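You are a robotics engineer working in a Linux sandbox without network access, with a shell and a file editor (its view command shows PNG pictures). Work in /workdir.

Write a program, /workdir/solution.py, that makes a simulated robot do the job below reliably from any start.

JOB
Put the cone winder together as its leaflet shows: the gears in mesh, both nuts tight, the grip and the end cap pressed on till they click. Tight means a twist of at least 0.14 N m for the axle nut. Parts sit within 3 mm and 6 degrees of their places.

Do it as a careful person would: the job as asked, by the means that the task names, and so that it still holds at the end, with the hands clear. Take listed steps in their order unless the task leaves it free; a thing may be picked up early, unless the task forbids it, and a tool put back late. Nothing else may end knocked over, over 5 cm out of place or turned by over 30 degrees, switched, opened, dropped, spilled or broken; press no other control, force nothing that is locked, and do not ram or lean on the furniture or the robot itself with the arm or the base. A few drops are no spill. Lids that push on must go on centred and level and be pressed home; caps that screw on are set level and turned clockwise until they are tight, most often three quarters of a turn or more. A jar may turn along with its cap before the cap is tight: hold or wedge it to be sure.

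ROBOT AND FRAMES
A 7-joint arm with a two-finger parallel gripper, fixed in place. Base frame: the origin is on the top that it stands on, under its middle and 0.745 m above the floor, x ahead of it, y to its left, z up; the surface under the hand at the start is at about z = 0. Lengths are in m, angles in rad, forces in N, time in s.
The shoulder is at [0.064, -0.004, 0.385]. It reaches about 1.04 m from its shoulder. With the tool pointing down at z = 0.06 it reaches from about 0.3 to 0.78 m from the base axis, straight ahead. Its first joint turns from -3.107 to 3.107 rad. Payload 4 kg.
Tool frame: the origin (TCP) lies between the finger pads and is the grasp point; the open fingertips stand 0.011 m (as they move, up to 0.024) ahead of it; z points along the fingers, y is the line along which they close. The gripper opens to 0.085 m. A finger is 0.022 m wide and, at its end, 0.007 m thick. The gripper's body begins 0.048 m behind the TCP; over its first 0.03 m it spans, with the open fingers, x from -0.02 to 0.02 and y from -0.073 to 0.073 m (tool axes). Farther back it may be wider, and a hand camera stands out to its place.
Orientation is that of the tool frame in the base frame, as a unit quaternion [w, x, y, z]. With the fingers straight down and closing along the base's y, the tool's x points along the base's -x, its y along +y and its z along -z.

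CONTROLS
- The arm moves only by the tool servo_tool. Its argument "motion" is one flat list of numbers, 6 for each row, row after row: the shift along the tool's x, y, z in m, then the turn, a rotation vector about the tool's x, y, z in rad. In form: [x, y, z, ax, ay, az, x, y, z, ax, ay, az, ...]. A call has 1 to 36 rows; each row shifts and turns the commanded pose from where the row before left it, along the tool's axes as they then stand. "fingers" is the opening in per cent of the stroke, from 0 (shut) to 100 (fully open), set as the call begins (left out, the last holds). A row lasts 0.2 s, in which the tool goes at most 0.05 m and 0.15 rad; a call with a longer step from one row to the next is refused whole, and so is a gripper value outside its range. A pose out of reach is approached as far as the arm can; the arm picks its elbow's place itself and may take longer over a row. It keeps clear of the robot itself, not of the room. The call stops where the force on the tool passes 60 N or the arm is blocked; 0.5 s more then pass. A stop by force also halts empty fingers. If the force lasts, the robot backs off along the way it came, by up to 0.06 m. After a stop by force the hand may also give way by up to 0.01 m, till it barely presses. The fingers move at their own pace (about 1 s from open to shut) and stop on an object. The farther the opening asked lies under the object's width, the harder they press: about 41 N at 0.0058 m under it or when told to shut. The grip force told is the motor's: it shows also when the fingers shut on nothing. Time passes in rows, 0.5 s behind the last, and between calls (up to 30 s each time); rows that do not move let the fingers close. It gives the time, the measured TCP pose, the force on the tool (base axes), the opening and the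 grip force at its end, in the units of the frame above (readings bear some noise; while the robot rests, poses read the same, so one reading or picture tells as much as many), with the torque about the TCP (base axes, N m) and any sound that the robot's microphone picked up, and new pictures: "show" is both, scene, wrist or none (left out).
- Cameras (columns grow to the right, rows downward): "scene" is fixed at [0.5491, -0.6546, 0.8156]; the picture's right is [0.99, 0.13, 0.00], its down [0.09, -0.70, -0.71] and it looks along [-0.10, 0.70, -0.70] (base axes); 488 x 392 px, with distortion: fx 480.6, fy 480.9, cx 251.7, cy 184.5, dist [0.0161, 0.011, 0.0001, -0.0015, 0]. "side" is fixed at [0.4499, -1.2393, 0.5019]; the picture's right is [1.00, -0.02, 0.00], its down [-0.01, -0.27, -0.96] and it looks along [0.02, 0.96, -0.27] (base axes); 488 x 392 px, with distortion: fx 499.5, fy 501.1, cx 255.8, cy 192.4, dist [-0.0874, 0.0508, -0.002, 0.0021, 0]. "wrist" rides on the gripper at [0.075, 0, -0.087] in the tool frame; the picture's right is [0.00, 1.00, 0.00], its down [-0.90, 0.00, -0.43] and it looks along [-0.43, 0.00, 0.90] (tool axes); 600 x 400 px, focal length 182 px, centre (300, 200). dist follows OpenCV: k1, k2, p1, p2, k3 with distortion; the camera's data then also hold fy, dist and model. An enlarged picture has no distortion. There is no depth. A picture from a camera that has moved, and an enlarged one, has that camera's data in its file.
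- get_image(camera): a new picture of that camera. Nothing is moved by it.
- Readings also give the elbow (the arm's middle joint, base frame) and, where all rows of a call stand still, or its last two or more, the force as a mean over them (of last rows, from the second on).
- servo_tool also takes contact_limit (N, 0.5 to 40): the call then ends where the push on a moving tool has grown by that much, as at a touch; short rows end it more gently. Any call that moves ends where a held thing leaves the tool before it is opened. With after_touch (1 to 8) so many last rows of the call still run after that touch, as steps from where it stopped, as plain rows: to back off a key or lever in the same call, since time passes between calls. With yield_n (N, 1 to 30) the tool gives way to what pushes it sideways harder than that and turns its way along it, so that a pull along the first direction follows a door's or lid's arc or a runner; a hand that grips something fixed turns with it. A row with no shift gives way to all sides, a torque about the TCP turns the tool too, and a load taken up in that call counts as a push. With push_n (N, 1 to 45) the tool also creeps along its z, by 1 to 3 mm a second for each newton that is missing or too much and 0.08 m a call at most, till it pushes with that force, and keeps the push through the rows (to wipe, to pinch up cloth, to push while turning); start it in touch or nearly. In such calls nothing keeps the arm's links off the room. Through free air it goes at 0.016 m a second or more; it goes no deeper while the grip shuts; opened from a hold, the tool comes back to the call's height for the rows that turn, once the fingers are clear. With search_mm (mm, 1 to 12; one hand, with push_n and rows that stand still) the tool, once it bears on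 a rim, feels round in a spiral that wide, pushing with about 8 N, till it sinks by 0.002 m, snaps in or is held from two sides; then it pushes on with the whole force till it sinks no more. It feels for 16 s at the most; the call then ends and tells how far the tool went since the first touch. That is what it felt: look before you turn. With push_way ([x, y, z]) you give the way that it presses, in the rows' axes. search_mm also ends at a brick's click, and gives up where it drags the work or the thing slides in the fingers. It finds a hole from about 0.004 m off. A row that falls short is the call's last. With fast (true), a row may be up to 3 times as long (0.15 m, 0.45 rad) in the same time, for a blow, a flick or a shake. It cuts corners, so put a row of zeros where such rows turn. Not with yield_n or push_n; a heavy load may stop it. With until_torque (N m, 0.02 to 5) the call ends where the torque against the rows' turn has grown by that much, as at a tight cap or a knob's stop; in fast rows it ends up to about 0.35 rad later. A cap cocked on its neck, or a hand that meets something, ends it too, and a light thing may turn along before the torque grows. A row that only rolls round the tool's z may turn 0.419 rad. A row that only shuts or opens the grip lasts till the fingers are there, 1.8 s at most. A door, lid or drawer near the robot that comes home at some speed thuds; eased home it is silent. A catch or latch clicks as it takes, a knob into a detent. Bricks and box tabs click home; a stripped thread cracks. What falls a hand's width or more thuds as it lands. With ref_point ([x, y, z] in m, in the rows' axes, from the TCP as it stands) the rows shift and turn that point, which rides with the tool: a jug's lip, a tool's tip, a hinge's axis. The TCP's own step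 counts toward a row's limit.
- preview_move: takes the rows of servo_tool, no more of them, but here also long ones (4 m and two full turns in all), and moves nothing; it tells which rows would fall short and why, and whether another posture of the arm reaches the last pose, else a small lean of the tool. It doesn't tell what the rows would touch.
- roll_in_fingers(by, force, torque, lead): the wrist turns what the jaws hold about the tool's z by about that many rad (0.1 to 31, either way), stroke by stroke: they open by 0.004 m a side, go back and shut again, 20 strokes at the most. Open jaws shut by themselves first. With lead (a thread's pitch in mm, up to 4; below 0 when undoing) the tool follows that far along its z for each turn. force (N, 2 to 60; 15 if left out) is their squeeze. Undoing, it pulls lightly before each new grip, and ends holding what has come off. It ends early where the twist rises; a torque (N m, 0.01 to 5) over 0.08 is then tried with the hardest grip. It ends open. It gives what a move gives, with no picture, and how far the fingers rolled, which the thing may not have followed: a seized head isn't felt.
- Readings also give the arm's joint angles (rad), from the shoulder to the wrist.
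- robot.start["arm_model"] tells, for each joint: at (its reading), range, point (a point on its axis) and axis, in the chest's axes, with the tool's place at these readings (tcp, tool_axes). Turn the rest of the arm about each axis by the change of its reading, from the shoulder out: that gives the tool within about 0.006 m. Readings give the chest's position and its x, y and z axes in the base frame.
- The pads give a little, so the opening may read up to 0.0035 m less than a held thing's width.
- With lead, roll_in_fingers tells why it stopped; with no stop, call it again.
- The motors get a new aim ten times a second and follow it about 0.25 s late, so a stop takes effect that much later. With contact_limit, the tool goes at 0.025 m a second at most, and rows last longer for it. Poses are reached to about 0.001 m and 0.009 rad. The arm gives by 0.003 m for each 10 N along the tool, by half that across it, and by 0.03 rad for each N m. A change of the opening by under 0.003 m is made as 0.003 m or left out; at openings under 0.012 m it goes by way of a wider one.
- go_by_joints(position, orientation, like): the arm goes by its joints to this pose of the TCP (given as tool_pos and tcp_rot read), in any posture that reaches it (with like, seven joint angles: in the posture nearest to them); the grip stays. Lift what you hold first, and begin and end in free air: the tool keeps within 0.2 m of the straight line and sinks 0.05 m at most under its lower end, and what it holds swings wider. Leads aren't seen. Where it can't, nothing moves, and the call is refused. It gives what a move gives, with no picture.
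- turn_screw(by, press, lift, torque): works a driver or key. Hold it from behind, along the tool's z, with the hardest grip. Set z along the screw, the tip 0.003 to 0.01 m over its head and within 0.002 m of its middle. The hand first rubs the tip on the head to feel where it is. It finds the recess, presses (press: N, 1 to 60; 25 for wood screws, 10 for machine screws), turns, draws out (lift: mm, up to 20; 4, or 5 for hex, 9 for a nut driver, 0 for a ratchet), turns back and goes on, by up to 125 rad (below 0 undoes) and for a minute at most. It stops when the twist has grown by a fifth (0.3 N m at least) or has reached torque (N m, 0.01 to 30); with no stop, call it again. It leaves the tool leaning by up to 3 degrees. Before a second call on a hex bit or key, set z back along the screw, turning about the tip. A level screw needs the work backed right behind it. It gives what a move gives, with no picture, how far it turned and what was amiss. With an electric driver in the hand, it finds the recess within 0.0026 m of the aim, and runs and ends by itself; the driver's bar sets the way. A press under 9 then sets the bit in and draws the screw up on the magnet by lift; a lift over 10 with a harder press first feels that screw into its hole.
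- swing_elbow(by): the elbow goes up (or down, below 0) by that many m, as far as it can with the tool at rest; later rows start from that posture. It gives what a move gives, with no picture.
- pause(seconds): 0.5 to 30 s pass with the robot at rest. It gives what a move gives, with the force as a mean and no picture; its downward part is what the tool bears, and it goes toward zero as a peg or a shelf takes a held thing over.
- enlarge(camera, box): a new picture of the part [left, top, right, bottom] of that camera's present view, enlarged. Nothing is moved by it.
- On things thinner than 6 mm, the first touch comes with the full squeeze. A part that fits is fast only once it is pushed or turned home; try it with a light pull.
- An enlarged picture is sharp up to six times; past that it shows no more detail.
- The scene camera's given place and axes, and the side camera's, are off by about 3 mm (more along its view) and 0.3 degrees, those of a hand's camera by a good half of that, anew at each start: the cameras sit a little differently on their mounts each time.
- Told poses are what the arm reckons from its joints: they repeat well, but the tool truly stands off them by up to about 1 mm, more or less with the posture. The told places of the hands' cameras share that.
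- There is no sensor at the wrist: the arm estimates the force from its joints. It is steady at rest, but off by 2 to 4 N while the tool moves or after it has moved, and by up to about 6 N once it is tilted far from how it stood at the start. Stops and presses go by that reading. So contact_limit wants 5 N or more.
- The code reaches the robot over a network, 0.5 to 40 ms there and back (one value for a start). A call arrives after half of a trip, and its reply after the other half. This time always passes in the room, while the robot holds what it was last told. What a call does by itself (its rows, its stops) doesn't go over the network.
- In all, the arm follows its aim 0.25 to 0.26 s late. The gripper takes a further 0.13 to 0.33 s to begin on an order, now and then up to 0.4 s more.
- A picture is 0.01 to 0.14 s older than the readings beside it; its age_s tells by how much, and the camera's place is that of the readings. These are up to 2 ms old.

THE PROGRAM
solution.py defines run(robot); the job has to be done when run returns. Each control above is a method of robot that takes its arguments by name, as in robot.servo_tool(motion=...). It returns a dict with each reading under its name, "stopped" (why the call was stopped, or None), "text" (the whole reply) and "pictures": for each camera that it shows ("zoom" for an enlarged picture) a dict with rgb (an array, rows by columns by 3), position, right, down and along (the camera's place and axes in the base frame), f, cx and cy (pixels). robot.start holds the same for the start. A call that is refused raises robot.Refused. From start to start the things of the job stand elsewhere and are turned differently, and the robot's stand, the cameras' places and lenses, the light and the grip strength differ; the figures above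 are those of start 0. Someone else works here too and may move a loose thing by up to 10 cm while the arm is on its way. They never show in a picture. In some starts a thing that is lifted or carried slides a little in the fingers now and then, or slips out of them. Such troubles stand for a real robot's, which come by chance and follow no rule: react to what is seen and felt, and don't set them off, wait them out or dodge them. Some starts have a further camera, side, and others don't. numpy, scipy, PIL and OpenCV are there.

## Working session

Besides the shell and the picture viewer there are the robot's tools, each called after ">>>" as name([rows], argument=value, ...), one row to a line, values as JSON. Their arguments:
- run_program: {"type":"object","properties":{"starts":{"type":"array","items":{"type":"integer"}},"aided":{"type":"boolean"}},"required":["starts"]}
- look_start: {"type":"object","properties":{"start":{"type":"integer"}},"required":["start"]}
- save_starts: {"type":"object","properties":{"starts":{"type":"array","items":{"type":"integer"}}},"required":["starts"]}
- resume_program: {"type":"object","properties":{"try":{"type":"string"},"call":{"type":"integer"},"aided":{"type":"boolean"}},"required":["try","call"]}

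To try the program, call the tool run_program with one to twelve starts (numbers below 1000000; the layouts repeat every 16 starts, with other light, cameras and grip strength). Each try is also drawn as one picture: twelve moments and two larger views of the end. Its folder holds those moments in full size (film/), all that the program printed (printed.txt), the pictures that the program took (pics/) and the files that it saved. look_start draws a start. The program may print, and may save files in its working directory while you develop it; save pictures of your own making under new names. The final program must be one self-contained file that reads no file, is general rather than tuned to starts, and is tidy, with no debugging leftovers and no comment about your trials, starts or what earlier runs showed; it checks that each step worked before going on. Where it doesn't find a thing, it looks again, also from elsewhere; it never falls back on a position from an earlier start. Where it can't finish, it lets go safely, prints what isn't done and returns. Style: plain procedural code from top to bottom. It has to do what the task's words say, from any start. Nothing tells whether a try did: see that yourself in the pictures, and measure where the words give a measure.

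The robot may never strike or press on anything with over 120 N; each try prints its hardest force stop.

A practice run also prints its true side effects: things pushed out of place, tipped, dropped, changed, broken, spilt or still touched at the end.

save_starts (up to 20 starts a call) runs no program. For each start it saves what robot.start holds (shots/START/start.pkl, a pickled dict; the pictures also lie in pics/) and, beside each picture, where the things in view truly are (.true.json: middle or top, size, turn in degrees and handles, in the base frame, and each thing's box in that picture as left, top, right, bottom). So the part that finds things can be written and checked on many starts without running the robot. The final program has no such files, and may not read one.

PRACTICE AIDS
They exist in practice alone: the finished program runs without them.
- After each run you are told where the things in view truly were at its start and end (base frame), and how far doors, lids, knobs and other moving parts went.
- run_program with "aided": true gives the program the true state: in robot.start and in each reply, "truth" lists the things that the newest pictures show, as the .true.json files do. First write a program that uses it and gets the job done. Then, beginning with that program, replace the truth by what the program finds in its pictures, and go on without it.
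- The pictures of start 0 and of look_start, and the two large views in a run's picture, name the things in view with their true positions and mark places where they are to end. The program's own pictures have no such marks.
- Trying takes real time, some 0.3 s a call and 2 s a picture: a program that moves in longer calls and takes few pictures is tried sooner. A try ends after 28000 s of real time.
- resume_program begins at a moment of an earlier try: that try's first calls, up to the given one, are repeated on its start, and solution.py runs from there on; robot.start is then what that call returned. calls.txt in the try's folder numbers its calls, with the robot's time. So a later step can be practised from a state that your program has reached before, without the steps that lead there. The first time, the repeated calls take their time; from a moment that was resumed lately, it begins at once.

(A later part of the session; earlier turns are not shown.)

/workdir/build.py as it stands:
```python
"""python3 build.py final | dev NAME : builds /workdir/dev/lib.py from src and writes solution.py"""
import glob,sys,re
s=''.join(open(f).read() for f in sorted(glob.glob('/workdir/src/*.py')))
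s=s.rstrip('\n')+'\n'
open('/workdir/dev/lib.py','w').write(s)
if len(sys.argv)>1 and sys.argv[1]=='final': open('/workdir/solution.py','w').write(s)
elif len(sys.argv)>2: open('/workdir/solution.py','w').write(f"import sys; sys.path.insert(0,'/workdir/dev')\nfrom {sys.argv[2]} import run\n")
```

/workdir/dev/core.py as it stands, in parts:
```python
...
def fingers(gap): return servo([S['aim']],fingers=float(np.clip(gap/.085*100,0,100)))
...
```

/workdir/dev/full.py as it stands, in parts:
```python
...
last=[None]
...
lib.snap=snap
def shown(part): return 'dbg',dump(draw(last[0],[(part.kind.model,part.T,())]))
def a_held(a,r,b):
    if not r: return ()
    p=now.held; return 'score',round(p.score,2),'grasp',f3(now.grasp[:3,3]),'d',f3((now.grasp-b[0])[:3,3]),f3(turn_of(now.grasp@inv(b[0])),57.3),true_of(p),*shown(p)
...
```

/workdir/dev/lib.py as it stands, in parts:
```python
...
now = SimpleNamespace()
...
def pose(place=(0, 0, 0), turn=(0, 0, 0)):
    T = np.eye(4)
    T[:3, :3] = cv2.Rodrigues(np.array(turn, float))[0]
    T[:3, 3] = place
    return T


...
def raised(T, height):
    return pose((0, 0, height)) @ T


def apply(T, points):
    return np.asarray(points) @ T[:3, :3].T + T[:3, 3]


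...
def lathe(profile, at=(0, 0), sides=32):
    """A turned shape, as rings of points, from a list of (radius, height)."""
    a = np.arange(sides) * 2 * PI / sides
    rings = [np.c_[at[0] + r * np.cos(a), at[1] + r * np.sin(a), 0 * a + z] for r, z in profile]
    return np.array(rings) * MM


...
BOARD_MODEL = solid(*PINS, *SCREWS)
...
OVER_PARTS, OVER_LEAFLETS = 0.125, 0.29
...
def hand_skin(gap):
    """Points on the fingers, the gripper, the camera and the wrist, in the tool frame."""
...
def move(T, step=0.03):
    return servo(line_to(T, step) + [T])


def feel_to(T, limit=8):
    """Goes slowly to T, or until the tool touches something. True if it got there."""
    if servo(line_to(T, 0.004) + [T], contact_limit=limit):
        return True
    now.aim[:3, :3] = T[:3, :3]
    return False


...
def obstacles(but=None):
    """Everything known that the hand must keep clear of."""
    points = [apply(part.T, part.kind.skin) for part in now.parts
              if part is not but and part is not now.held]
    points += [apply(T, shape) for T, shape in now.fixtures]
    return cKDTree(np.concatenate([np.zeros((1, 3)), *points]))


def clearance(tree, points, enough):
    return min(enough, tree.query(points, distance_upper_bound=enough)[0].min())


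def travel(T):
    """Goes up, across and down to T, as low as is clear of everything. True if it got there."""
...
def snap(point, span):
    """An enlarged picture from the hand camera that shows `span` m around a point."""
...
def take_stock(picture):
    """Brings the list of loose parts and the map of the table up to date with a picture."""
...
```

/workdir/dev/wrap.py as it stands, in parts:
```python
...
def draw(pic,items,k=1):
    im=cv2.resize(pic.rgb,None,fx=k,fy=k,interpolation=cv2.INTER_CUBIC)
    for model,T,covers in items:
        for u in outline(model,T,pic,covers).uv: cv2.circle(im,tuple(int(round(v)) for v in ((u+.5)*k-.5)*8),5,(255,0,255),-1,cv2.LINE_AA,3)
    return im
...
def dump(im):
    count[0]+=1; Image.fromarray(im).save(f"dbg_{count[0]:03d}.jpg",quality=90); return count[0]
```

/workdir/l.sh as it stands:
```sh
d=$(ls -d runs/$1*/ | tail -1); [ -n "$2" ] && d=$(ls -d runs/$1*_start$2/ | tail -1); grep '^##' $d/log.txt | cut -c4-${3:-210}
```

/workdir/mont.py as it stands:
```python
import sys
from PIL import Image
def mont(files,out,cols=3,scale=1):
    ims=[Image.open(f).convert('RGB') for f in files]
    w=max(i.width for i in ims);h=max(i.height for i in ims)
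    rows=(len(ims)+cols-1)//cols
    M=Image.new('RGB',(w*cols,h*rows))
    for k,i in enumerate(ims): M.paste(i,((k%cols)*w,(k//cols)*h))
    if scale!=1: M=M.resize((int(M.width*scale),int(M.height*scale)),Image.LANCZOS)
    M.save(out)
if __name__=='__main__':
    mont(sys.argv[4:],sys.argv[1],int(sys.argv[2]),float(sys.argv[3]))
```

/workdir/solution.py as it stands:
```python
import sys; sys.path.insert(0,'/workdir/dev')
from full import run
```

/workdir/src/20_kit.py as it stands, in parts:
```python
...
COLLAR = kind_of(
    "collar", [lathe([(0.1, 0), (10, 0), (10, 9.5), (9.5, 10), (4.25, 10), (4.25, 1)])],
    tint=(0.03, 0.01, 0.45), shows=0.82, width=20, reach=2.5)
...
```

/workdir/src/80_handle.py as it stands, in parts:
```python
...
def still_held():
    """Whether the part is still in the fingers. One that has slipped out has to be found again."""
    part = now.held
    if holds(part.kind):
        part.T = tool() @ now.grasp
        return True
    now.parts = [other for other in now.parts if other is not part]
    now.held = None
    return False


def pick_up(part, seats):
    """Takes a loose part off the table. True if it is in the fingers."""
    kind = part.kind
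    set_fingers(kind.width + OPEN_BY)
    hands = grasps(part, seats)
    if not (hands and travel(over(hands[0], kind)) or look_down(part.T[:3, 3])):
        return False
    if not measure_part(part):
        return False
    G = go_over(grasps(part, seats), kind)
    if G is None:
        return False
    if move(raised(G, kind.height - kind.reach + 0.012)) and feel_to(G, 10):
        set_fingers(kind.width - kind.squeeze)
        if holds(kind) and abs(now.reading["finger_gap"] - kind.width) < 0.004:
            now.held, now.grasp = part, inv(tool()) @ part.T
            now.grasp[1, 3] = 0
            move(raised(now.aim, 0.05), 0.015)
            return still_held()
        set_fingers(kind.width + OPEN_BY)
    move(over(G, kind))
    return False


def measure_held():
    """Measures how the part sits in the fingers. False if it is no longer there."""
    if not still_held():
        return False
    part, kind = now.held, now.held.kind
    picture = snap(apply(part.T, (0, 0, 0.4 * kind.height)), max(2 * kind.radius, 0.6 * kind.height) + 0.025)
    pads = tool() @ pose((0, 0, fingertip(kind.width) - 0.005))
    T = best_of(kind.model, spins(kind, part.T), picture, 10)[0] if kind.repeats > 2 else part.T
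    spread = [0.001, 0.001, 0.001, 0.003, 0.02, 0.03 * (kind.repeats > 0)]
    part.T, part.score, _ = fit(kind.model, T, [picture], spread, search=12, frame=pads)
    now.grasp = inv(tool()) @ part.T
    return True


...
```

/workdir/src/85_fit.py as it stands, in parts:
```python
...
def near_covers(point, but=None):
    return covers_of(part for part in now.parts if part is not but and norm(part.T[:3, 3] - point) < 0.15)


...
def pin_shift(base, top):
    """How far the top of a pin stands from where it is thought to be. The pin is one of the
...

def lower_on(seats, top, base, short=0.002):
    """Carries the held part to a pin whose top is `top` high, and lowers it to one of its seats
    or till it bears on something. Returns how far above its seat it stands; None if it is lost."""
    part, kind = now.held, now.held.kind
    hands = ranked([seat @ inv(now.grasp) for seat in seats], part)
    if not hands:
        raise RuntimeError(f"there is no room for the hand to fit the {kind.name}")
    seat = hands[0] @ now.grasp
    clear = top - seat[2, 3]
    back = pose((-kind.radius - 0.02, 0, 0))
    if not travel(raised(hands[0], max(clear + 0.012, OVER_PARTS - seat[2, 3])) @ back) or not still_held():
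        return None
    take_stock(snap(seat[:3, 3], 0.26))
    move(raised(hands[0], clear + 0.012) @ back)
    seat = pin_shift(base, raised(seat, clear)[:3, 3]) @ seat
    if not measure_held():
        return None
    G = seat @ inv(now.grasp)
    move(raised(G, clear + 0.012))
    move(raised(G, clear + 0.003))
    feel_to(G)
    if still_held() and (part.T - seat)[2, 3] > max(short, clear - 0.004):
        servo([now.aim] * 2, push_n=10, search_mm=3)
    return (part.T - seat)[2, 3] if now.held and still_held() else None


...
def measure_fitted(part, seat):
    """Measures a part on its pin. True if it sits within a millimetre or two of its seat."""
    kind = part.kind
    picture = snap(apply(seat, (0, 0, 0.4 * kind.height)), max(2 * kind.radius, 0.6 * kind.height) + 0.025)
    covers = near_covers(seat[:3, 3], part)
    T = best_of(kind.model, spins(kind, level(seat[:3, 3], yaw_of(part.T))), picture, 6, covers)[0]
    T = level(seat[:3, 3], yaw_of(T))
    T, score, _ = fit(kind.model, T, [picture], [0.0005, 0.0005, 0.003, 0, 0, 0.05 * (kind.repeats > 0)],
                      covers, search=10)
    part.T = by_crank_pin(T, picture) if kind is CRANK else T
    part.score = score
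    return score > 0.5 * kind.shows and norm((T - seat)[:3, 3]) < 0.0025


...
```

View /tmp/m.png

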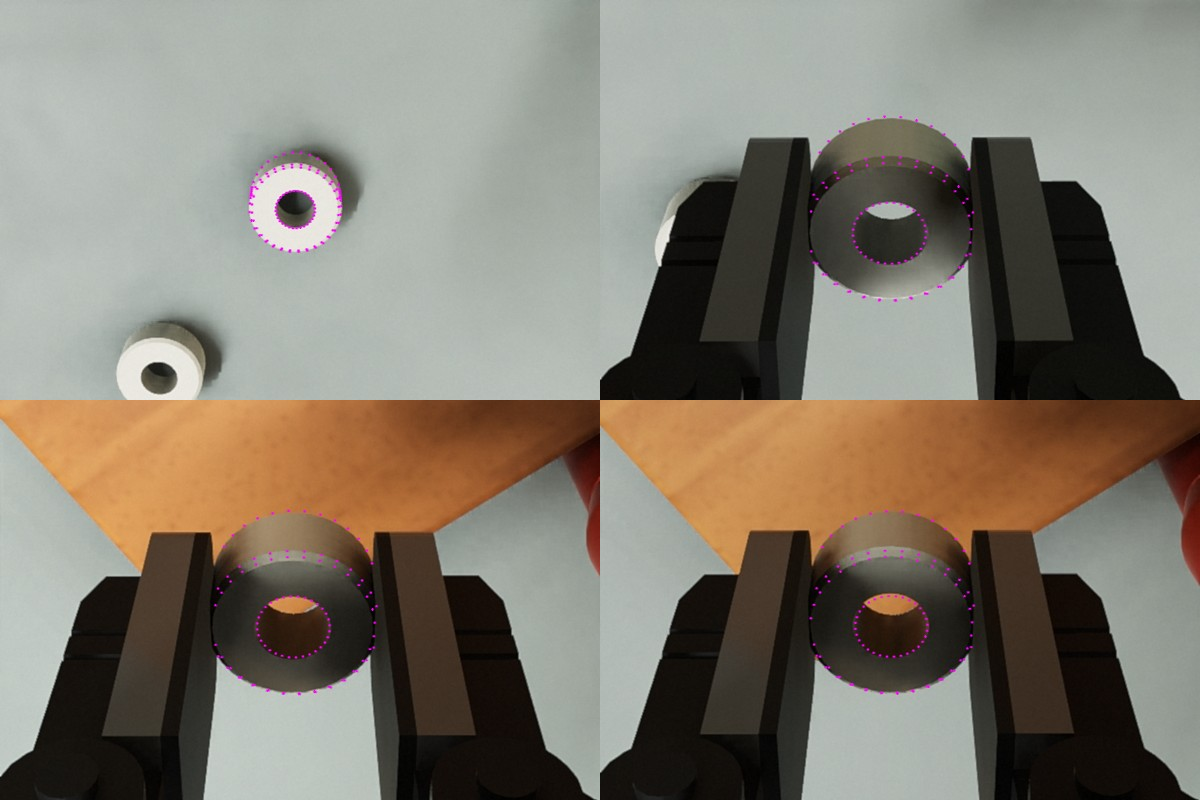

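```bash
cd /workdir; python3 - <<'E'
s=open('src/20_kit.py').read()
s=s.replace("[lathe([(0.1, 0), (10, 0), (10, 9.5), (9.5, 10), (4.25, 10), (4.25, 1)])]","[lathe([(4.25, 5), (4.25, 0), (9.2, 0), (10, 0.8), (10, 9.2), (9.2, 10), (4.25, 10), (4.25, 5)])]")
open('src/20_kit.py','w').write(s)
s=open('src/80_handle.py').read()
s=s.replace('''def measure_held():
    """Measures how the part sits in the fingers. False if it is no longer there."""''','''def measure_held(slide=0.003):
    """Measures how the part sits in the fingers, in which it may have slid so far.
    False if it is no longer there."""''')
s=s.replace("spread = [0.001, 0.001, 0.001, 0.003, 0.02, 0.03 * (kind.repeats > 0)]","spread = [0.0002 if slide else 0.001, 0.001, slide, 0.003, 0.02, 0.03 * (kind.repeats > 0)]")
s=s.replace('''            move(raised(now.aim, 0.05), 0.015)
            return still_held()''','''            measure_held(0)
            move(raised(now.aim, 0.05), 0.015)
            return still_held()''')
open('src/80_handle.py','w').write(s)
s=open('src/85_fit.py').read()
s=s.replace("> max(short, clear - 0.004):","> (0.0135 if kind.repeats > 2 else short):")
s=s.replace("            measure_held()\n        part = now.held","        part = now.held")
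open('src/85_fit.py','w').write(s)
s=open('dev/full.py').read()
s=s.replace("def shown(part): return 'dbg',dump(draw(last[0],[(part.kind.model,part.T,())]))","""def shown(part):
    n=dump(draw(last[0],[(part.kind.model,part.T,())])); p=SimpleNamespace(**vars(last[0])); p.slopes={}
    pickle.dump((part.kind.name,part.T,p,now.held is part,part.fitted,now.board),open(f'dbg_{n:03d}.pkl','wb')); return 'dbg',n""")
open('dev/full.py','w').write(s)
E
python3 build.py dev full
```

```text
(no output)
```

>>> run_program(starts=[10], aided=true)

```text
start 10: the program ran to its end; ended at 885 s after 407 calls; force stops 0; side effects: none; picture: runs/025_start10/film.png
truly, at the start (base frame, m): white spacer collar middle [0.324, 0.153, 0.005], turned -168.0 degrees; white spacer collar middle [0.215, 0.22, 0.005], turned 12.0 degrees; white spacer collar middle [0.274, 0.165, 0.005], turned 19.0 degrees; large crank gear middle [0.185, 0.332, 0.018], turned -17.0 degrees; dark idler gear middle [0.166, 0.457, 0.012], turned -75.0 degrees; geared spindle middle [0.64, 0.334, 0.05], turned 94.0 degrees; empty green card cone middle [0.438, 0.127, 0.055], turned -173.0 degrees; yarn guide middle [0.6, 0.432, 0.053], turned -2.0 degrees; blue tension roller middle [0.621, 0.217, 0.012], turned 28.0 degrees; axle nut middle [0.415, 0.424, 0.007], turned -139.0 degrees; axle nut middle [0.546, 0.217, 0.007], turned 117.0 degrees; red crank grip middle [0.368, 0.25, 0.024], turned 21.0 degrees; black end cap middle [0.569, 0.12, 0.007], turned -111.0 degrees
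truly, at the end (base frame, m): white spacer collar middle [0.347, 0.32, 0.023], turned -151.0 degrees; white spacer collar middle [0.479, 0.32, 0.023], turned -6.0 degrees; white spacer collar middle [0.428, 0.32, 0.023], turned 62.0 degrees; large crank gear middle [0.347, 0.32, 0.046], turned -2.0 degrees; dark idler gear middle [0.428, 0.32, 0.04], turned -138.0 degrees; geared spindle middle [0.479, 0.32, 0.078], turned 97.0 degrees; empty green card cone middle [0.438, 0.127, 0.055], turned -173.0 degrees; yarn guide middle [0.548, 0.334, 0.053], turned -1.0 degrees; blue tension roller middle [0.547, 0.29, 0.03], turned 33.0 degrees; axle nut middle [0.347, 0.32, 0.059], turned -136.0 degrees; axle nut middle [0.428, 0.32, 0.059], turned 98.0 degrees; red crank grip middle [0.31, 0.321, 0.064], turned -57.0 degrees; black end cap middle [0.547, 0.29, 0.05], turned -92.0 degrees; cone winder leaflet middle [0.435, 0.564, 0.133], turned 0.0 degrees; dark swift arm middle [0.79, 0.365, 0.01], turned 90.0 degrees; pale swift arm middle [0.85, 0.365, 0.01], turned 90.0 degrees
Not done: the yarn guide does not sit right.
calls 407 sim 885.5 real 847
```

```bash
cd /workdir; ./l.sh 025 "" 190 | grep -v -E "go_over|find |pick_up" | sed 's/measure_//; s/ -> True//; s/lean 0.0//g; s/, / /g'
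```

```text
25 42 find_board -> T[434.8 319.6 0.0] yaw 0.0 
44 68 survey -> None cran cone spin idle yarn grip roll nut nut coll coll end 
49 85 part collar T[323.3 152.5 -0.0] yaw -0.0  TRUE-d [0.7 0.5 0.0] yaw -168.0 tilt 0 dbg 1
56 94 held 0 score 0.63 grasp [-0.4 0.5 27.1] d [-0.3 0.5 -0.0] [-0.0 -0.2 -0.0] TRUE-d [0.7 1.2 0.0] yaw -168.0 tilt 0 dbg 2
63 102 pin_shift None [346.8 319.6 64.3] -> T[-0.3 -0.3 -0.0] yaw -0.0 
64 102 held score 0.72 grasp [-0.3 0.2 26.5] d [0.1 -0.3 -0.6] [-0.0 0.0 0.0] TRUE-d [0.9 0.7 -0.6] yaw -150.0 tilt 0 dbg 3
67 107 lower_on [60] 0.0643 None 0.002 -> 0.0003
70 110 fitted collar T[346.8 319.6 18.0] yaw 0.0  score 0.47 [0.3 0.2 1.1] 17.9 TRUE-d [-0.0 0.2 -1.1] yaw -150.0 tilt 0 dbg 4
76 116 part collar T[272.9 164.7 -0.0] yaw -0.0  TRUE-d [1.1 0.3 0.0] yaw 19.0 tilt 0 dbg 5
88 130 part collar -> False T[272.9 164.7 -0.0] yaw -0.0  TRUE-d [-57.9 55.3 0.0] yaw 12.0 tilt 0 dbg 6
93 134 part collar T[372.3 163.8 -0.0] yaw -0.0  TRUE-d [0.7 0.2 0.0] yaw 26.0 tilt 0 dbg 7
100 142 held 0 score 0.69 grasp [-0.6 -0.0 26.8] d [-0.9 -0.0 0.0] [-0.0 -1.1 0.0] TRUE-d [1.5 0.4 0.0] yaw 26.0 tilt 0 dbg 8
107 150 pin_shift None [427.4 319.6 64.3] -> T[-0.3 -0.4 0.0] yaw -0.0 
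108 150 held score 0.71 grasp [-0.5 0.1 26.1] d [0.1 0.1 -0.7] [-0.0 -0.2 0.0] TRUE-d [0.3 0.8 -0.1] yaw 62.0 tilt 1 dbg 9
111 156 lower_on [60] 0.0643 None 0.002 -> 0.0008
114 159 fitted collar T[427.4 319.6 18.0] yaw 0.0  score 0.5 [0.3 0.3 0.9] 36.0 TRUE-d [0.4 0.0 -0.9] yaw 62.0 tilt 0 dbg 10
120 165 part collar T[215.0 219.6 -0.0] yaw -0.0  TRUE-d [0.0 0.4 0.0] yaw 12.0 tilt 0 dbg 11
127 174 held 0 score 0.63 grasp [-1.1 0.1 26.5] d [-1.6 0.1 -0.0] [0.0 0.0 -0.0] TRUE-d [0.1 1.6 -0.0] yaw 12.0 tilt 0 dbg 12
134 184 pin_shift None [479.0 319.7 66.8] -> T[-0.1 -0.2 -0.0] yaw -0.0 
135 184 held score 0.68 grasp [-1.0 -0.2 26.3] d [0.0 -0.3 -0.2] [-0.0 -0.8 0.0] TRUE-d [1.3 1.1 0.2] yaw -6.0 tilt 0 dbg 13
138 189 lower_on [60] 0.0668 None 0.002 -> -0.0001
141 192 fitted collar T[479.0 319.7 18.0] yaw 0.0  score 0.53 [0.3 -0.3 1.6] -18.0 TRUE-d [-0.3 0.6 -1.6] yaw -6.0 tilt 0 dbg 14
146 197 part crank gear T[184.7 331.7 -0.0] yaw -16.6  TRUE-d [0.3 0.3 0.0] yaw -17.0 tilt 0 dbg 15
153 207 held 0 score 0.69 grasp [-0.0 0.2 37.0] d [-0.3 0.2 0.0] [-0.0 -0.1 -0.0] TRUE-d [0.5 0.7 0.0] yaw -17.0 tilt 0 dbg 16
160 216 pin_shift None [346.8 319.6 64.3] -> T[-0.1 -0.1 0.0] yaw -0.0 
161 216 held score 0.7 grasp [0.3 -0.1 36.7] d [0.3 -0.2 -0.3] [0.0 0.1 -0.1] TRUE-d [0.3 0.8 0.1] yaw 0.0 tilt 0 dbg 17
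164 221 lower_on [1] 0.0643 None 0.002 -> 0.0005
167 224 fitted crank gear T[346.8 319.6 28.0] yaw 0.0  score 0.72 [-0.1 -0.0 0.4] -0.2 TRUE-d [0.3 0.4 -0.4] yaw 0.0 tilt 0 dbg 18
172 228 part idler gear T[166.0 456.0 -0.0] yaw -4.9  TRUE-d [-0.0 1.0 0.0] yaw -75.0 tilt 0 dbg 19
179 238 held 0 score 0.68 grasp [-0.5 -0.0 37.7] d [-0.2 -0.0 0.0] [-0.0 0.0 -0.1] TRUE-d [0.6 1.3 0.0] yaw -75.0 tilt 0 dbg 20
186 247 pin_shift None [427.4 319.6 64.3] -> T[-0.1 -0.1 0.0] yaw -0.0 
187 247 held score 0.64 grasp [-0.1 0.2 37.9] d [0.4 0.2 0.2] [-0.0 -0.1 -0.1] TRUE-d [0.7 0.8 -0.5] yaw -140.0 tilt 0 dbg 21
190 252 lower_on [18] 0.0643 None 0.002 -> 0.0001
193 255 fitted idler gear T[427.4 319.6 28.0] yaw -169.7  score 0.74 [-0.1 -0.4 -0.3] -69.1 TRUE-d [0.7 0.7 0.3] yaw -139.0 tilt 0 dbg 22
198 259 part nut T[414.3 423.2 -0.0] yaw -0.0  TRUE-d [0.7 0.8 0.5] yaw -139.0 tilt 0 dbg 23
205 269 held 0 score 0.7 grasp [-0.3 0.2 27.5] d [-0.5 0.2 -0.0] [0.0 0.1 0.0] TRUE-d [0.6 1.5 0.5] yaw -139.0 tilt 0 dbg 24
212 277 pin_shift None [346.8 319.6 64.3] -> T[-0.2 -0.3 0.0] yaw -0.0 
213 277 held score 0.73 grasp [-0.3 0.0 27.5] d [0.0 -0.1 0.0] [0.0 -0.1 -0.0] TRUE-d [1.2 0.9 -0.4] yaw -139.0 tilt 0 dbg 25
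216 281 lower_on [60] 0.0643 None 0.0085 -> 0.0063
219 456 tighten_nut
222 459 fitted nut T[346.8 319.6 52.5] yaw 0.0  score 0.72 [0.1 0.4 0.8] -127.9 TRUE-d [0.1 0.0 -0.8] yaw -136.0 tilt 0 dbg 26
227 469 part nut T[545.5 216.2 -0.0] yaw -0.0  TRUE-d [0.5 0.8 0.5] yaw 117.0 tilt 0 dbg 27
234 478 held 0 score 0.66 grasp [-0.2 0.3 28.1] d [-0.3 0.3 -0.0] [0.0 0.4 -0.0] TRUE-d [0.8 1.0 0.5] yaw 117.0 tilt 0 dbg 28
241 487 pin_shift None [427.4 319.6 64.3] -> T[-0.2 -0.2 0.0] yaw -0.0 
242 487 held score 0.72 grasp [-0.2 0.0 27.8] d [0.0 -0.3 -0.3] [0.0 -0.3 0.0] TRUE-d [1.1 1.1 -0.3] yaw 93.0 tilt 1 dbg 29
245 491 lower_on [60] 0.0643 None 0.0085 -> 0.0065
248 667 tighten_nut
251 669 fitted nut T[427.4 319.6 52.5] yaw 0.0  score 0.77 [0.1 0.2 0.5] -147.4 TRUE-d [0.5 0.2 -0.5] yaw 98.0 tilt 0 dbg 30
254 676 fitted crank gear T[346.8 319.6 28.0] yaw -0.1  score 0.73 [-0.3 0.2 0.1] -0.2 TRUE-d [0.5 0.2 -0.1] yaw 0.0 tilt 0 dbg 31
259 682 part grip T[367.8 248.7 0.0] yaw -0.0  TRUE-d [0.2 1.3 -0.0] yaw 21.0 tilt 0 dbg 32
266 691 held 0 score 0.39 grasp [0.3 0.4 44.2] d [0.4 0.4 -0.0] [-0.0 0.9 0.0] TRUE-d [0.0 1.3 0.0] yaw 21.0 tilt 0 dbg 33
273 703 pin_shift crank gear [309.5 319.9 64.0] -> T[-0.2 -0.1 -0.0] yaw -0.0 
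274 703 held score 0.6 grasp [0.2 -0.0 43.7] d [-0.0 -0.4 -0.5] [0.0 -0.3 -0.0] TRUE-d [1.3 1.0 -0.8] yaw -57.0 tilt 1 dbg 34
277 707 lower_on [60] 0.064 crank gear 0.008 -> 0.0012
279 711 press_till_click
282 715 fitted grip T[309.5 319.9 40.1] yaw -0.1  score 0.65 [0.8 0.9 1.6] -78.3 TRUE-d [-0.3 0.3 -1.8] yaw -57.0 tilt 0 dbg 35
286 720 fitted idler gear T[427.4 319.6 28.0] yaw -69.0  score 0.72 [0.1 -0.5 -0.2] -68.8 TRUE-d [0.5 0.8 0.2] yaw -139.0 tilt 0 dbg 36
291 725 part spindle T[639.6 333.8 0.0] yaw 16.7  TRUE-d [0.4 0.2 0.4] yaw 94.0 tilt 0 dbg 37
298 735 held 0 score 0.62 grasp [0.1 0.5 83.9] d [-0.0 0.5 -0.0] [-0.1 -0.1 0.1] TRUE-d [0.3 0.4 0.4] yaw 94.0 tilt 0 dbg 38
306 744 pin_shift None [479.0 319.7 66.8] -> T[-0.1 -0.4 0.0] yaw -0.0 
307 744 held score 0.55 grasp [-0.7 0.5 84.6] d [-0.9 -0.1 0.7] [0.1 0.5 -3.9] TRUE-d [0.8 1.0 0.9] yaw 101.0 tilt 0 dbg 39
310 750 lower_on [14] 0.0668 None 0.002 -> 0.0001
313 752 fitted spindle T[479.0 319.7 28.0] yaw -78.6  score 0.63 [-0.5 -0.3 -0.2] 15.9 TRUE-d [0.5 0.6 0.6] yaw 97.0 tilt 0 dbg 40
318 756 part roller T[620.6 216.4 0.0] yaw -0.0  TRUE-d [0.4 0.6 -0.0] yaw 28.0 tilt 0 dbg 41
325 765 held 0 score 0.69 grasp [-0.7 0.1 26.8] d [-0.5 0.1 -0.0] [-0.0 -0.1 0.0] TRUE-d [0.8 0.9 -0.0] yaw 27.0 tilt 0 dbg 42
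332 773 pin_shift None [546.8 289.7 51.7] -> T[-0.4 -0.4 0.0] yaw -0.0 
333 773 held score 0.73 grasp [-0.6 0.1 26.9] d [0.1 -0.0 0.1] [-0.0 -0.5 -0.0] TRUE-d [0.8 0.9 -0.0] yaw 33.0 tilt 0 dbg 43
336 778 lower_on [60] 0.0517 None 0.002 -> -0.0002
339 781 fitted roller T[546.8 289.7 18.0] yaw 0.0  score 0.74 [0.2 -0.3 0.8] 6.1 TRUE-d [-0.0 0.6 -0.8] yaw 33.0 tilt 0 dbg 44
344 785 part end cap T[568.5 119.8 -0.0] yaw -0.0  TRUE-d [0.5 0.2 0.8] yaw -111.0 tilt 0 dbg 45
351 794 held 0 score 0.54 grasp [-0.2 0.1 26.7] d [-0.6 0.1 -0.0] [-0.0 0.4 -0.0] TRUE-d [1.1 0.5 0.7] yaw -110.0 tilt 0 dbg 46
358 802 pin_shift None [546.8 289.7 51.7] -> T[-0.5 -0.2 0.0] yaw -0.0 
359 802 held score 0.63 grasp [-0.4 0.1 26.4] d [-0.1 -0.1 -0.3] [-0.0 -0.4 0.0] TRUE-d [1.0 0.4 -0.5] yaw -92.0 tilt 0 dbg 47
362 805 lower_on [60] 0.0517 None 0.005 -> 0.0006
363 807 press_till_click
366 810 fitted end cap T[546.8 289.7 43.7] yaw 0.0  score 0.77 [-0.2 -0.2 0.1] 18.2 TRUE-d [0.4 0.5 -0.1] yaw -92.0 tilt 0 dbg 48
372 821 part yarn guide T[600.0 432.0 0.0] yaw -2.0  TRUE-d [0.0 -0.0 -0.4] yaw -2.0 tilt 0 dbg 49
379 832 held 0 score 0.72 grasp [-0.7 0.0 68.9] d [-0.4 0.0 0.0] [-0.0 0.2 0.3] TRUE-d [-0.1 -0.6 -0.4] yaw -2.0 tilt 0 dbg 50
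386 848 pin_shift None [546.8 346.7 30.5] -> T[0.2 -0.4 -0.1] yaw -0.0 
387 848 held score 0.53 grasp [-3.3 0.2 65.7] d [-2.6 0.2 -3.2] [-0.0 -2.9 -0.3] TRUE-d [-0.3 1.8 -1.2] yaw -180.0 tilt 6 dbg 51
391 858 lower_on [2] 0.0305 None 0.002 -> 0.006
398 874 pin_shift None [546.8 346.7 30.5] -> T[-0.0 0.3 -0.0] yaw -0.0 
399 874 held score 0.21 grasp [-1.4 0.7 70.1] d [1.9 0.5 4.4] [0.0 2.3 -0.1] TRUE-d [1.5 -6.7 4.1] yaw 0.0 tilt 41 dbg 52
403 881 lower_on [2] 0.0305 None 0.002 -> -0.0052
406 884 fitted yarn guide T[546.8 346.7 18.0] yaw 0.0  -> False score 0.11 [0.7 -0.1 -0.0] -90.2 TRUE-d [0.5 -12.6 -18.4] yaw -1.0 tilt 72 dbg 53
```

```bash
cd /workdir; d=runs/025_start10; python3 mont.py /tmp/m.png 3 0.95 $(for n in 009 017 021 025 034 039 043 047 050 051 004 035; do echo $d/dbg_$n.jpg; done); grep -v '^##' $d/log.txt | sed -n '380,388p' | cut -c1-200
```

```text
380 servo_tool {'motion': 5} t: 833.4 | p: [0.5997, 0.4316, 0.119] | F: [1.9, -0.6, 0.3] | gap: 0.0139 | grip: 26.4 | q: [0.677, 1.215, 0.01, 0.689, -0.009, 1.239, -2.276]
381 servo_tool {'motion': 4} t: 834.9 | p: [0.6001, 0.4315, 0.1995] | F: [0.2, -2.2, -0.4] | gap: 0.0139 | grip: 26.3 | q: [0.679, 1.134, 0.019, 0.606, -0.016, 1.401, -2.274]
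382 go_by_joints {} t: 845.1 | p: [0.5471, 0.3046, 0.1999] | F: [2.3, -1.0, 0.8] | gap: 0.0139 | grip: 26.7 | q: [0.548, 0.815, -0.017, 1.302, 0.017, 1.023, 1.007]
383 servo_tool {'motion': 2} t: 846.0 | p: [0.5472, 0.305, 0.1941] | F: [2.5, -2.2, 1.7] | gap: 0.0139 | grip: 26.7 | q: [0.548, 0.824, -0.019, 1.307, 0.019, 1.011, 1.007]
384 enlarge {'camera': 'wrist'} 
385 servo_tool {'motion': 4} t: 848.1 | p: [0.5472, 0.3089, 0.1216] | F: [-1.8, -1.3, 19.7] | gap: 0.0139 | grip: 26.7 | q: [0.548, 0.934, -0.026, 1.344, 0.024, 0.864, 0.997]
386 enlarge {'camera': 'wrist'} 
387 enlarge {'camera': 'wrist'} 
388 servo_tool {'motion': 3} t: 849.4 | p: [0.5464, 0.3423, 0.0974] | F: [2.0, -2.6, 1.3] | gap: 0.0139 | grip: 26.7 | q: [0.562, 0.995, -0.052, 1.3, 0.005, 0.826, 0.981]
```

View /tmp/m.png

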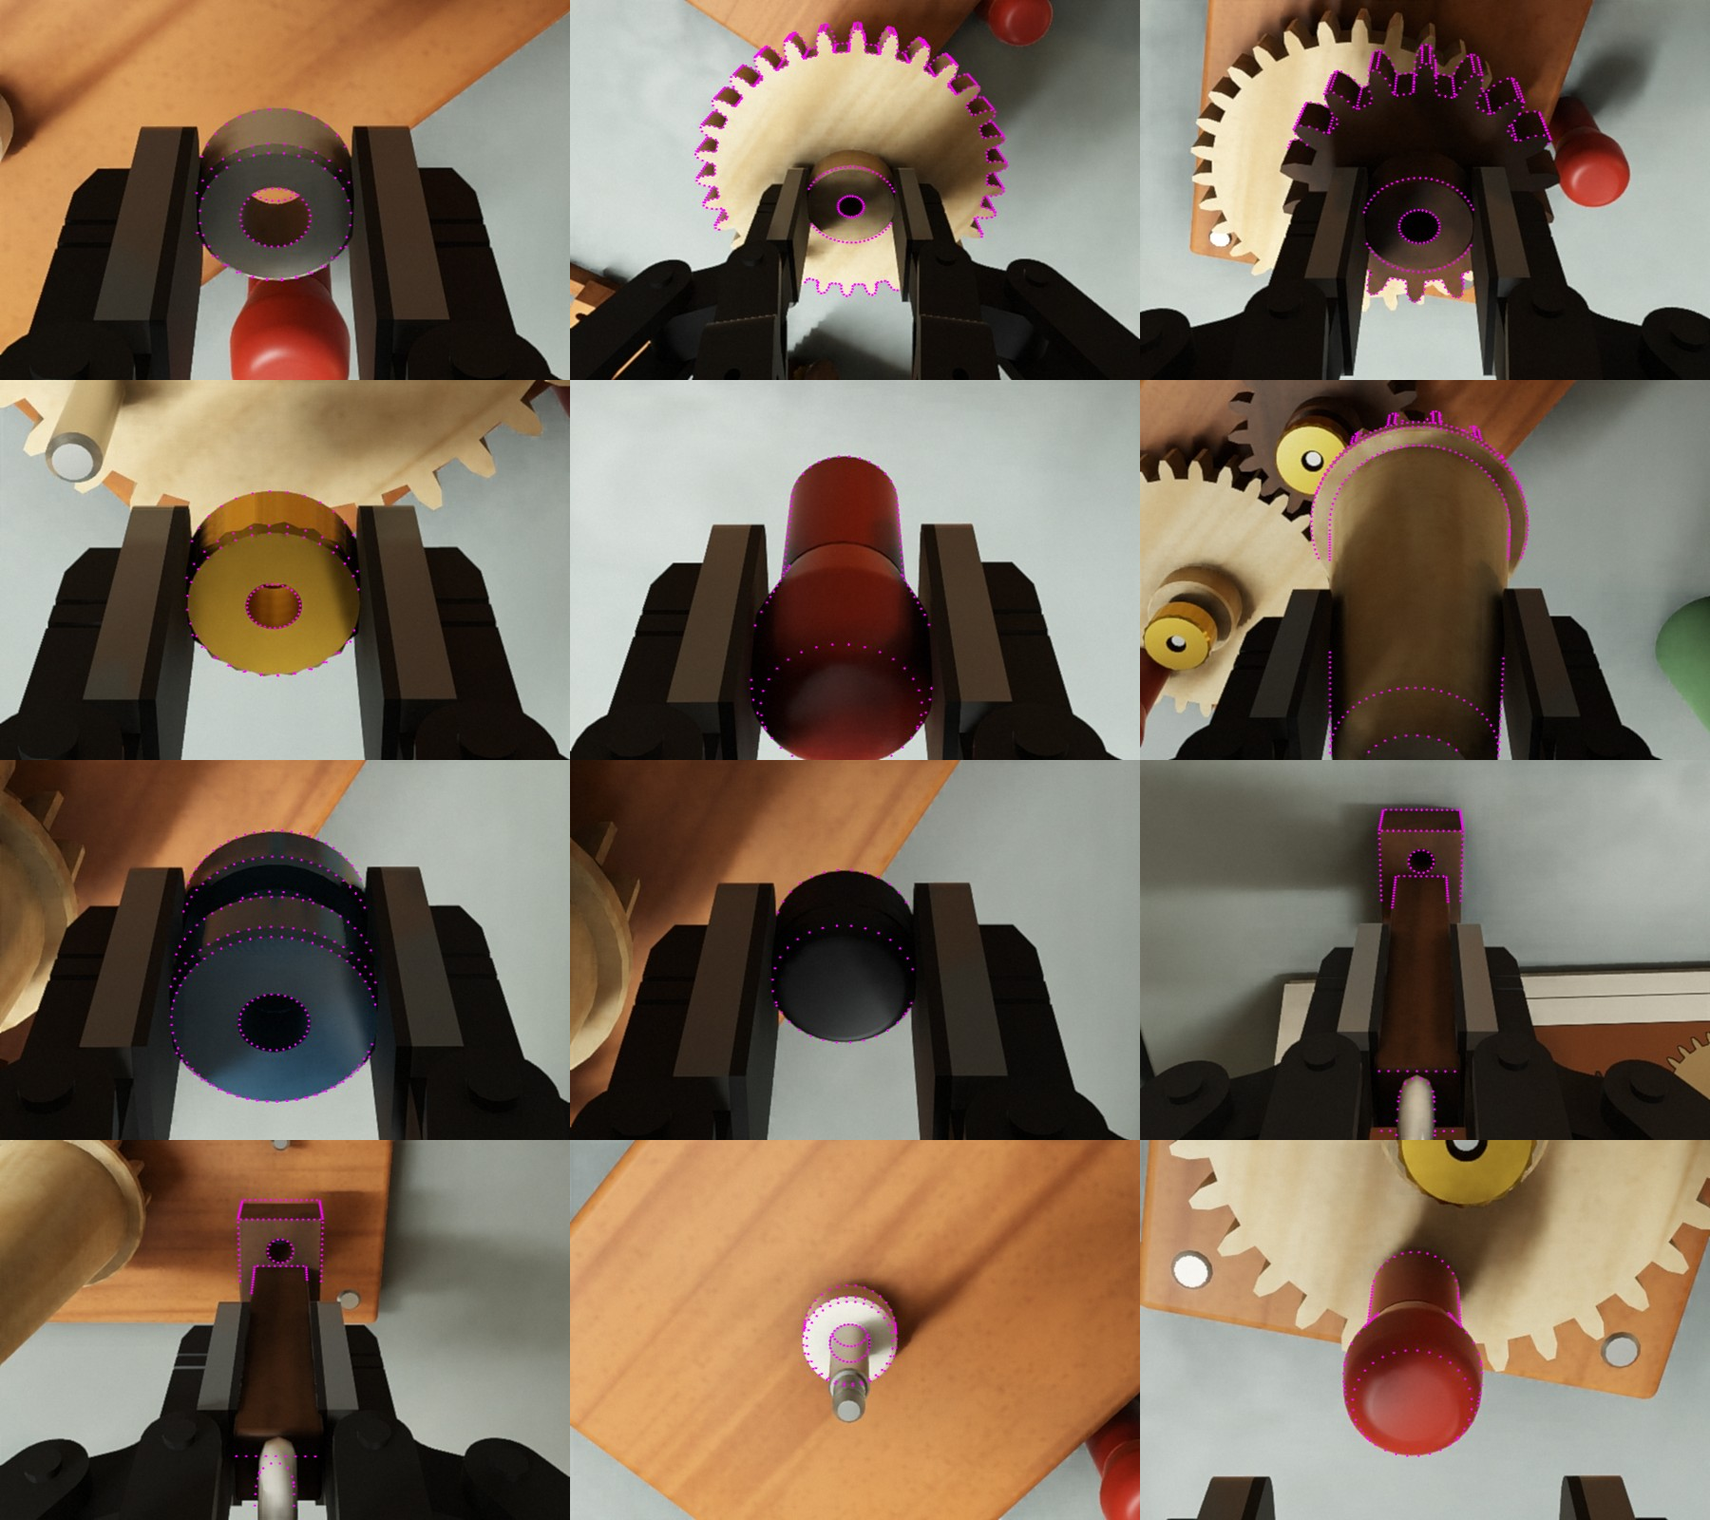

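```bash
cd /workdir; python3 - <<'E'
s=open('src/85_fit.py').read()
a=s.index('    back = pose((-kind.radius'); b=s.index('    feel_to(G)\n')
s=s[:a]+'''    back = stand_back(raised(hands[0], clear + 0.012))
    if not travel(raised(back, max(0.0, OVER_PARTS - (back @ now.grasp)[2, 3]))) or not still_held():
        return None
    take_stock(snap(seat[:3, 3], 0.26))
    move(stand_back(raised(hands[0], clear + 0.012)))
    seat = pin_shift(base, raised(seat, clear)[:3, 3]) @ seat
    if not measure_held():
        return None
    G = seat @ inv(now.grasp)
    move(raised(G, now.aim[2, 3] - G[2, 3]))
    move(raised(G, clear + 0.003), 0.015)
'''+s[b:]
s=s.replace('''def lower_on(''','''def stand_back(G):
    """A pose behind G from which the camera sees past the held part, as low as is clear."""
    kind, tree = now.held.kind, obstacles()
    body = np.r_[hand_skin(kind.width), apply(now.grasp, kind.skin)]
    way = [G @ pose((-back, 0, 0)) for back in np.linspace(0, kind.radius + 0.02, 5)]
    swept = np.concatenate([apply(U, body) for U in way])
    clear = (lift for lift in np.arange(0, 0.1, 0.01) if clearance(tree, swept + (0, 0, lift), 0.008) >= 0.008)
    return raised(way[-1], next(clear, 0.1))


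def lower_on(''')
s=s.replace("    covers = near_covers(seat[:3, 3], part)\n","    covers = [(BOARD_MODEL, now.board), *near_covers(seat[:3, 3], part)]\n")
open('src/85_fit.py','w').write(s)
E
python3 build.py dev full
```

```text
(no output)
```

>>> run_program(starts=[9,0,5,14], aided=true)

```text
start 9: the program ran to its end; ended at 730 s after 291 calls; force stops 0; side effects: none; picture: runs/026_start9/film.png
truly, at the start (base frame, m): white spacer collar middle [0.482, 0.179, 0.005], turned 6.0 degrees; white spacer collar middle [0.173, 0.209, 0.005], turned -129.0 degrees; white spacer collar middle [0.315, 0.089, 0.005], turned -176.0 degrees; large crank gear middle [0.211, 0.299, 0.018], turned 4.0 degrees; dark idler gear middle [0.168, 0.465, 0.012], turned -152.0 degrees; geared spindle middle [0.564, 0.085, 0.05], turned -52.0 degrees; empty green card cone middle [0.431, 0.411, 0.055], turned -48.0 degrees; yarn guide middle [0.499, 0.405, 0.053], turned -154.0 degrees; blue tension roller middle [0.627, 0.25, 0.012], turned -151.0 degrees; axle nut middle [0.325, 0.214, 0.007], turned 90.0 degrees; axle nut middle [0.294, 0.147, 0.007], turned -150.0 degrees; red crank grip middle [0.471, 0.25, 0.024], turned -40.0 degrees; black end cap middle [0.34, 0.15, 0.007], turned -147.0 degrees
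truly, at the end (base frame, m): white spacer collar middle [0.347, 0.32, 0.023], turned 6.0 degrees; white spacer collar middle [0.48, 0.32, 0.023], turned -146.0 degrees; white spacer collar middle [0.427, 0.32, 0.023], turned -151.0 degrees; large crank gear middle [0.347, 0.32, 0.046], turned -3.0 degrees; dark idler gear middle [0.428, 0.32, 0.04], turned 143.0 degrees; geared spindle middle [0.564, 0.085, 0.05], turned -52.0 degrees; empty green card cone middle [0.431, 0.411, 0.055], turned -48.0 degrees; yarn guide middle [0.499, 0.405, 0.053], turned -154.0 degrees; blue tension roller middle [0.627, 0.25, 0.012], turned -151.0 degrees; axle nut middle [0.347, 0.32, 0.059], turned 48.0 degrees; axle nut middle [0.428, 0.32, 0.059], turned -138.0 degrees; red crank grip middle [0.31, 0.322, 0.064], turned 1.0 degrees; black end cap middle [0.34, 0.15, 0.007], turned -147.0 degrees; cone winder leaflet middle [0.454, 0.566, 0.133], turned -1.0 degrees; shaft lever middle [0.087, 0.5, 0.006], turned 0.0 degrees; shaft lever middle [0.043, 0.5, 0.006], turned 0.0 degrees
Not done: the grip does not sit right.
calls 291 sim 730.1 real 712

start 0: the program ran to its end; ended at 925 s after 386 calls; force stops 0; side effects: none; picture: runs/026_start0/film.png
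truly, at the start (base frame, m): white spacer collar middle [0.38, -0.091, 0.005], turned -36.0 degrees; white spacer collar middle [0.572, 0.012, 0.005], turned -102.0 degrees; white spacer collar middle [0.574, -0.189, 0.005], turned 50.0 degrees; large crank gear middle [0.302, 0.223, 0.018], turned 44.0 degrees; dark idler gear middle [0.387, 0.317, 0.012], turned 64.0 degrees; geared spindle middle [0.406, -0.177, 0.05], turned 29.0 degrees; empty green card cone middle [0.777, -0.055, 0.055], turned -144.0 degrees; yarn guide middle [0.678, -0.093, 0.053], turned 123.0 degrees; blue tension roller middle [0.6, -0.139, 0.012], turned -106.0 degrees; axle nut middle [0.486, -0.202, 0.007], turned -87.0 degrees; axle nut middle [0.31, -0.067, 0.007], turned -91.0 degrees; red crank grip middle [0.174, -0.056, 0.024], turned -151.0 degrees; black end cap middle [0.508, 0.064, 0.007], turned -5.0 degrees; shaft lever middle [0.344, 0.363, 0.006], turned -45.0 degrees; shaft lever middle [0.313, 0.394, 0.006], turned -45.0 degrees; shaft lever middle [0.282, 0.425, 0.006], turned -45.0 degrees
truly, at the end (base frame, m): white spacer collar middle [0.495, -0.042, 0.023], turned 15.0 degrees; white spacer collar middle [0.401, 0.051, 0.023], turned 33.0 degrees; white spacer collar middle [0.458, -0.005, 0.023], turned 145.0 degrees; large crank gear middle [0.401, 0.051, 0.046], turned -46.0 degrees; dark idler gear middle [0.458, -0.005, 0.04], turned -84.0 degrees; geared spindle middle [0.316, -0.156, 0.05], turned 30.0 degrees; empty green card cone middle [0.777, -0.055, 0.055], turned -144.0 degrees; yarn guide middle [0.678, -0.093, 0.053], turned 123.0 degrees; blue tension roller middle [0.6, -0.139, 0.012], turned -106.0 degrees; axle nut middle [0.401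, 0.052, 0.059], turned -67.0 degrees; axle nut middle [0.458, -0.005, 0.059], turned -79.0 degrees; red crank grip middle [0.375, 0.078, 0.064], turned -52.0 degrees; black end cap middle [0.508, 0.064, 0.007], turned -5.0 degrees; cone winder leaflet middle [0.635, 0.162, 0.133], turned -45.0 degrees; shaft lever middle [0.344, 0.363, 0.006], turned -45.0 degrees; shaft lever middle [0.313, 0.394, 0.006], turned -45.0 degrees
Not done: the grip does not sit right.
calls 386 sim 925.4 real 873

start 5: the program ran to its end; ended at 742 s after 300 calls; force stops 0; side effects: none; picture: runs/026_start5/film.png
truly, at the start (base frame, m): white spacer collar middle [0.206, -0.358, 0.005], turned 54.0 degrees; white spacer collar middle [0.322, -0.759, 0.005], turned -17.0 degrees; white spacer collar middle [0.204, -0.667, 0.005], turned -105.0 degrees; large crank gear middle [0.321, -0.289, 0.018], turned -90.0 degrees; dark idler gear middle [0.493, -0.261, 0.012], turned 86.0 degrees; geared spindle middle [0.019, -0.605, 0.05], turned -156.0 degrees; empty green card cone middle [0.383, -0.745, 0.055], turned 25.0 degrees; yarn guide middle [0.129, -0.771, 0.053], turned -2.0 degrees; blue tension roller middle [0.174, -0.601, 0.012], turned 23.0 degrees; axle nut middle [0.423, -0.513, 0.007], turned 165.0 degrees; axle nut middle [0.438, -0.392, 0.007], turned 67.0 degrees; red crank grip middle [0.176, -0.408, 0.024], turned -16.0 degrees; black end cap middle [0.157, -0.71, 0.007], turned 118.0 degrees; bare cloth roller middle [0.168, -0.09, 0.023], turned -90.0 degrees
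truly, at the end (base frame, m): white spacer collar middle [0.32, -0.528, 0.023], turned 83.0 degrees; white spacer collar middle [0.32, -0.448, 0.023], turned -56.0 degrees; white spacer collar middle [0.32, -0.58, 0.023], turned -83.0 degrees; large crank gear middle [0.32, -0.447, 0.046], turned -93.0 degrees; dark idler gear middle [0.32, -0.528, 0.04], turned 93.0 degrees; geared spindle middle [0.019, -0.605, 0.05], turned -156.0 degrees; empty green card cone middle [0.383, -0.745, 0.055], turned 25.0 degrees; yarn guide middle [0.129, -0.771, 0.053], turned -2.0 degrees; blue tension roller middle [0.174, -0.601, 0.012], turned 23.0 degrees; axle nut middle [0.32, -0.447, 0.059], turned -97.0 degrees; axle nut middle [0.32, -0.528, 0.059], turned -175.0 degrees; red crank grip middle [0.322, -0.41, 0.064], turned -18.0 degrees; black end cap middle [0.157, -0.71, 0.007], turned 118.0 degrees; cone winder leaflet middle [0.564, -0.535, 0.133], turned -90.0 degrees; shaft lever middle [0.5, -0.187, 0.006], turned -90.0 degrees; shaft lever middle [0.5, -0.143, 0.006], turned -90.0 degrees
Not done: the grip does not sit right.
calls 300 sim 741.6 real 725

start 14: the program ran to its end; ended at 784 s after 338 calls; force stops 0; side effects: none; picture: runs/026_start14/film.png
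truly, at the start (base frame, m): white spacer collar middle [0.338, -0.111, 0.005], turned 80.0 degrees; white spacer collar middle [0.405, -0.113, 0.005], turned -66.0 degrees; white spacer collar middle [0.285, 0.019, 0.005], turned 23.0 degrees; large crank gear middle [0.354, 0.08, 0.018], turned -42.0 degrees; dark idler gear middle [0.253, -0.055, 0.012], turned -88.0 degrees; geared spindle middle [0.644, -0.062, 0.05], turned -124.0 degrees; empty green card cone middle [0.767, -0.181, 0.055], turned -50.0 degrees; yarn guide middle [0.532, -0.287, 0.053], turned 165.0 degrees; blue tension roller middle [0.687, -0.201, 0.012], turned 130.0 degrees; axle nut middle [0.504, -0.205, 0.007], turned -105.0 degrees; axle nut middle [0.37, -0.2, 0.007], turned -169.0 degrees; red crank grip middle [0.583, 0.029, 0.024], turned -55.0 degrees; black end cap middle [0.564, -0.241, 0.007], turned 75.0 degrees
truly, at the end (base frame, m): white spacer collar middle [0.529, -0.076, 0.023], turned 91.0 degrees; white spacer collar middle [0.472, -0.019, 0.023], turned -52.0 degrees; white spacer collar middle [0.565, -0.113, 0.023], turned 14.0 degrees; large crank gear middle [0.472, -0.019, 0.046], turned -50.0 degrees; dark idler gear middle [0.528, -0.076, 0.04], turned -99.0 degrees; geared spindle middle [0.644, -0.062, 0.05], turned -124.0 degrees; empty green card cone middle [0.767, -0.181, 0.055], turned -50.0 degrees; yarn guide middle [0.532, -0.287, 0.053], turned 165.0 degrees; blue tension roller middle [0.687, -0.201, 0.012], turned 130.0 degrees; axle nut middle [0.472, -0.019, 0.059], turned -68.0 degrees; axle nut middle [0.529, -0.076, 0.059], turned -148.0 degrees; red crank grip middle [0.448, 0.009, 0.064], turned -23.0 degrees; black end cap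 middle [0.564, -0.241, 0.007], turned 75.0 degrees; cone winder leaflet middle [0.703, 0.089, 0.133], turned -44.0 degrees; shaft lever middle [0.415, 0.292, 0.006], turned -45.0 degrees; shaft lever middle [0.384, 0.323, 0.006], turned -45.0 degrees
Not done: the grip does not sit right.
calls 338 sim 783.9 real 781
```

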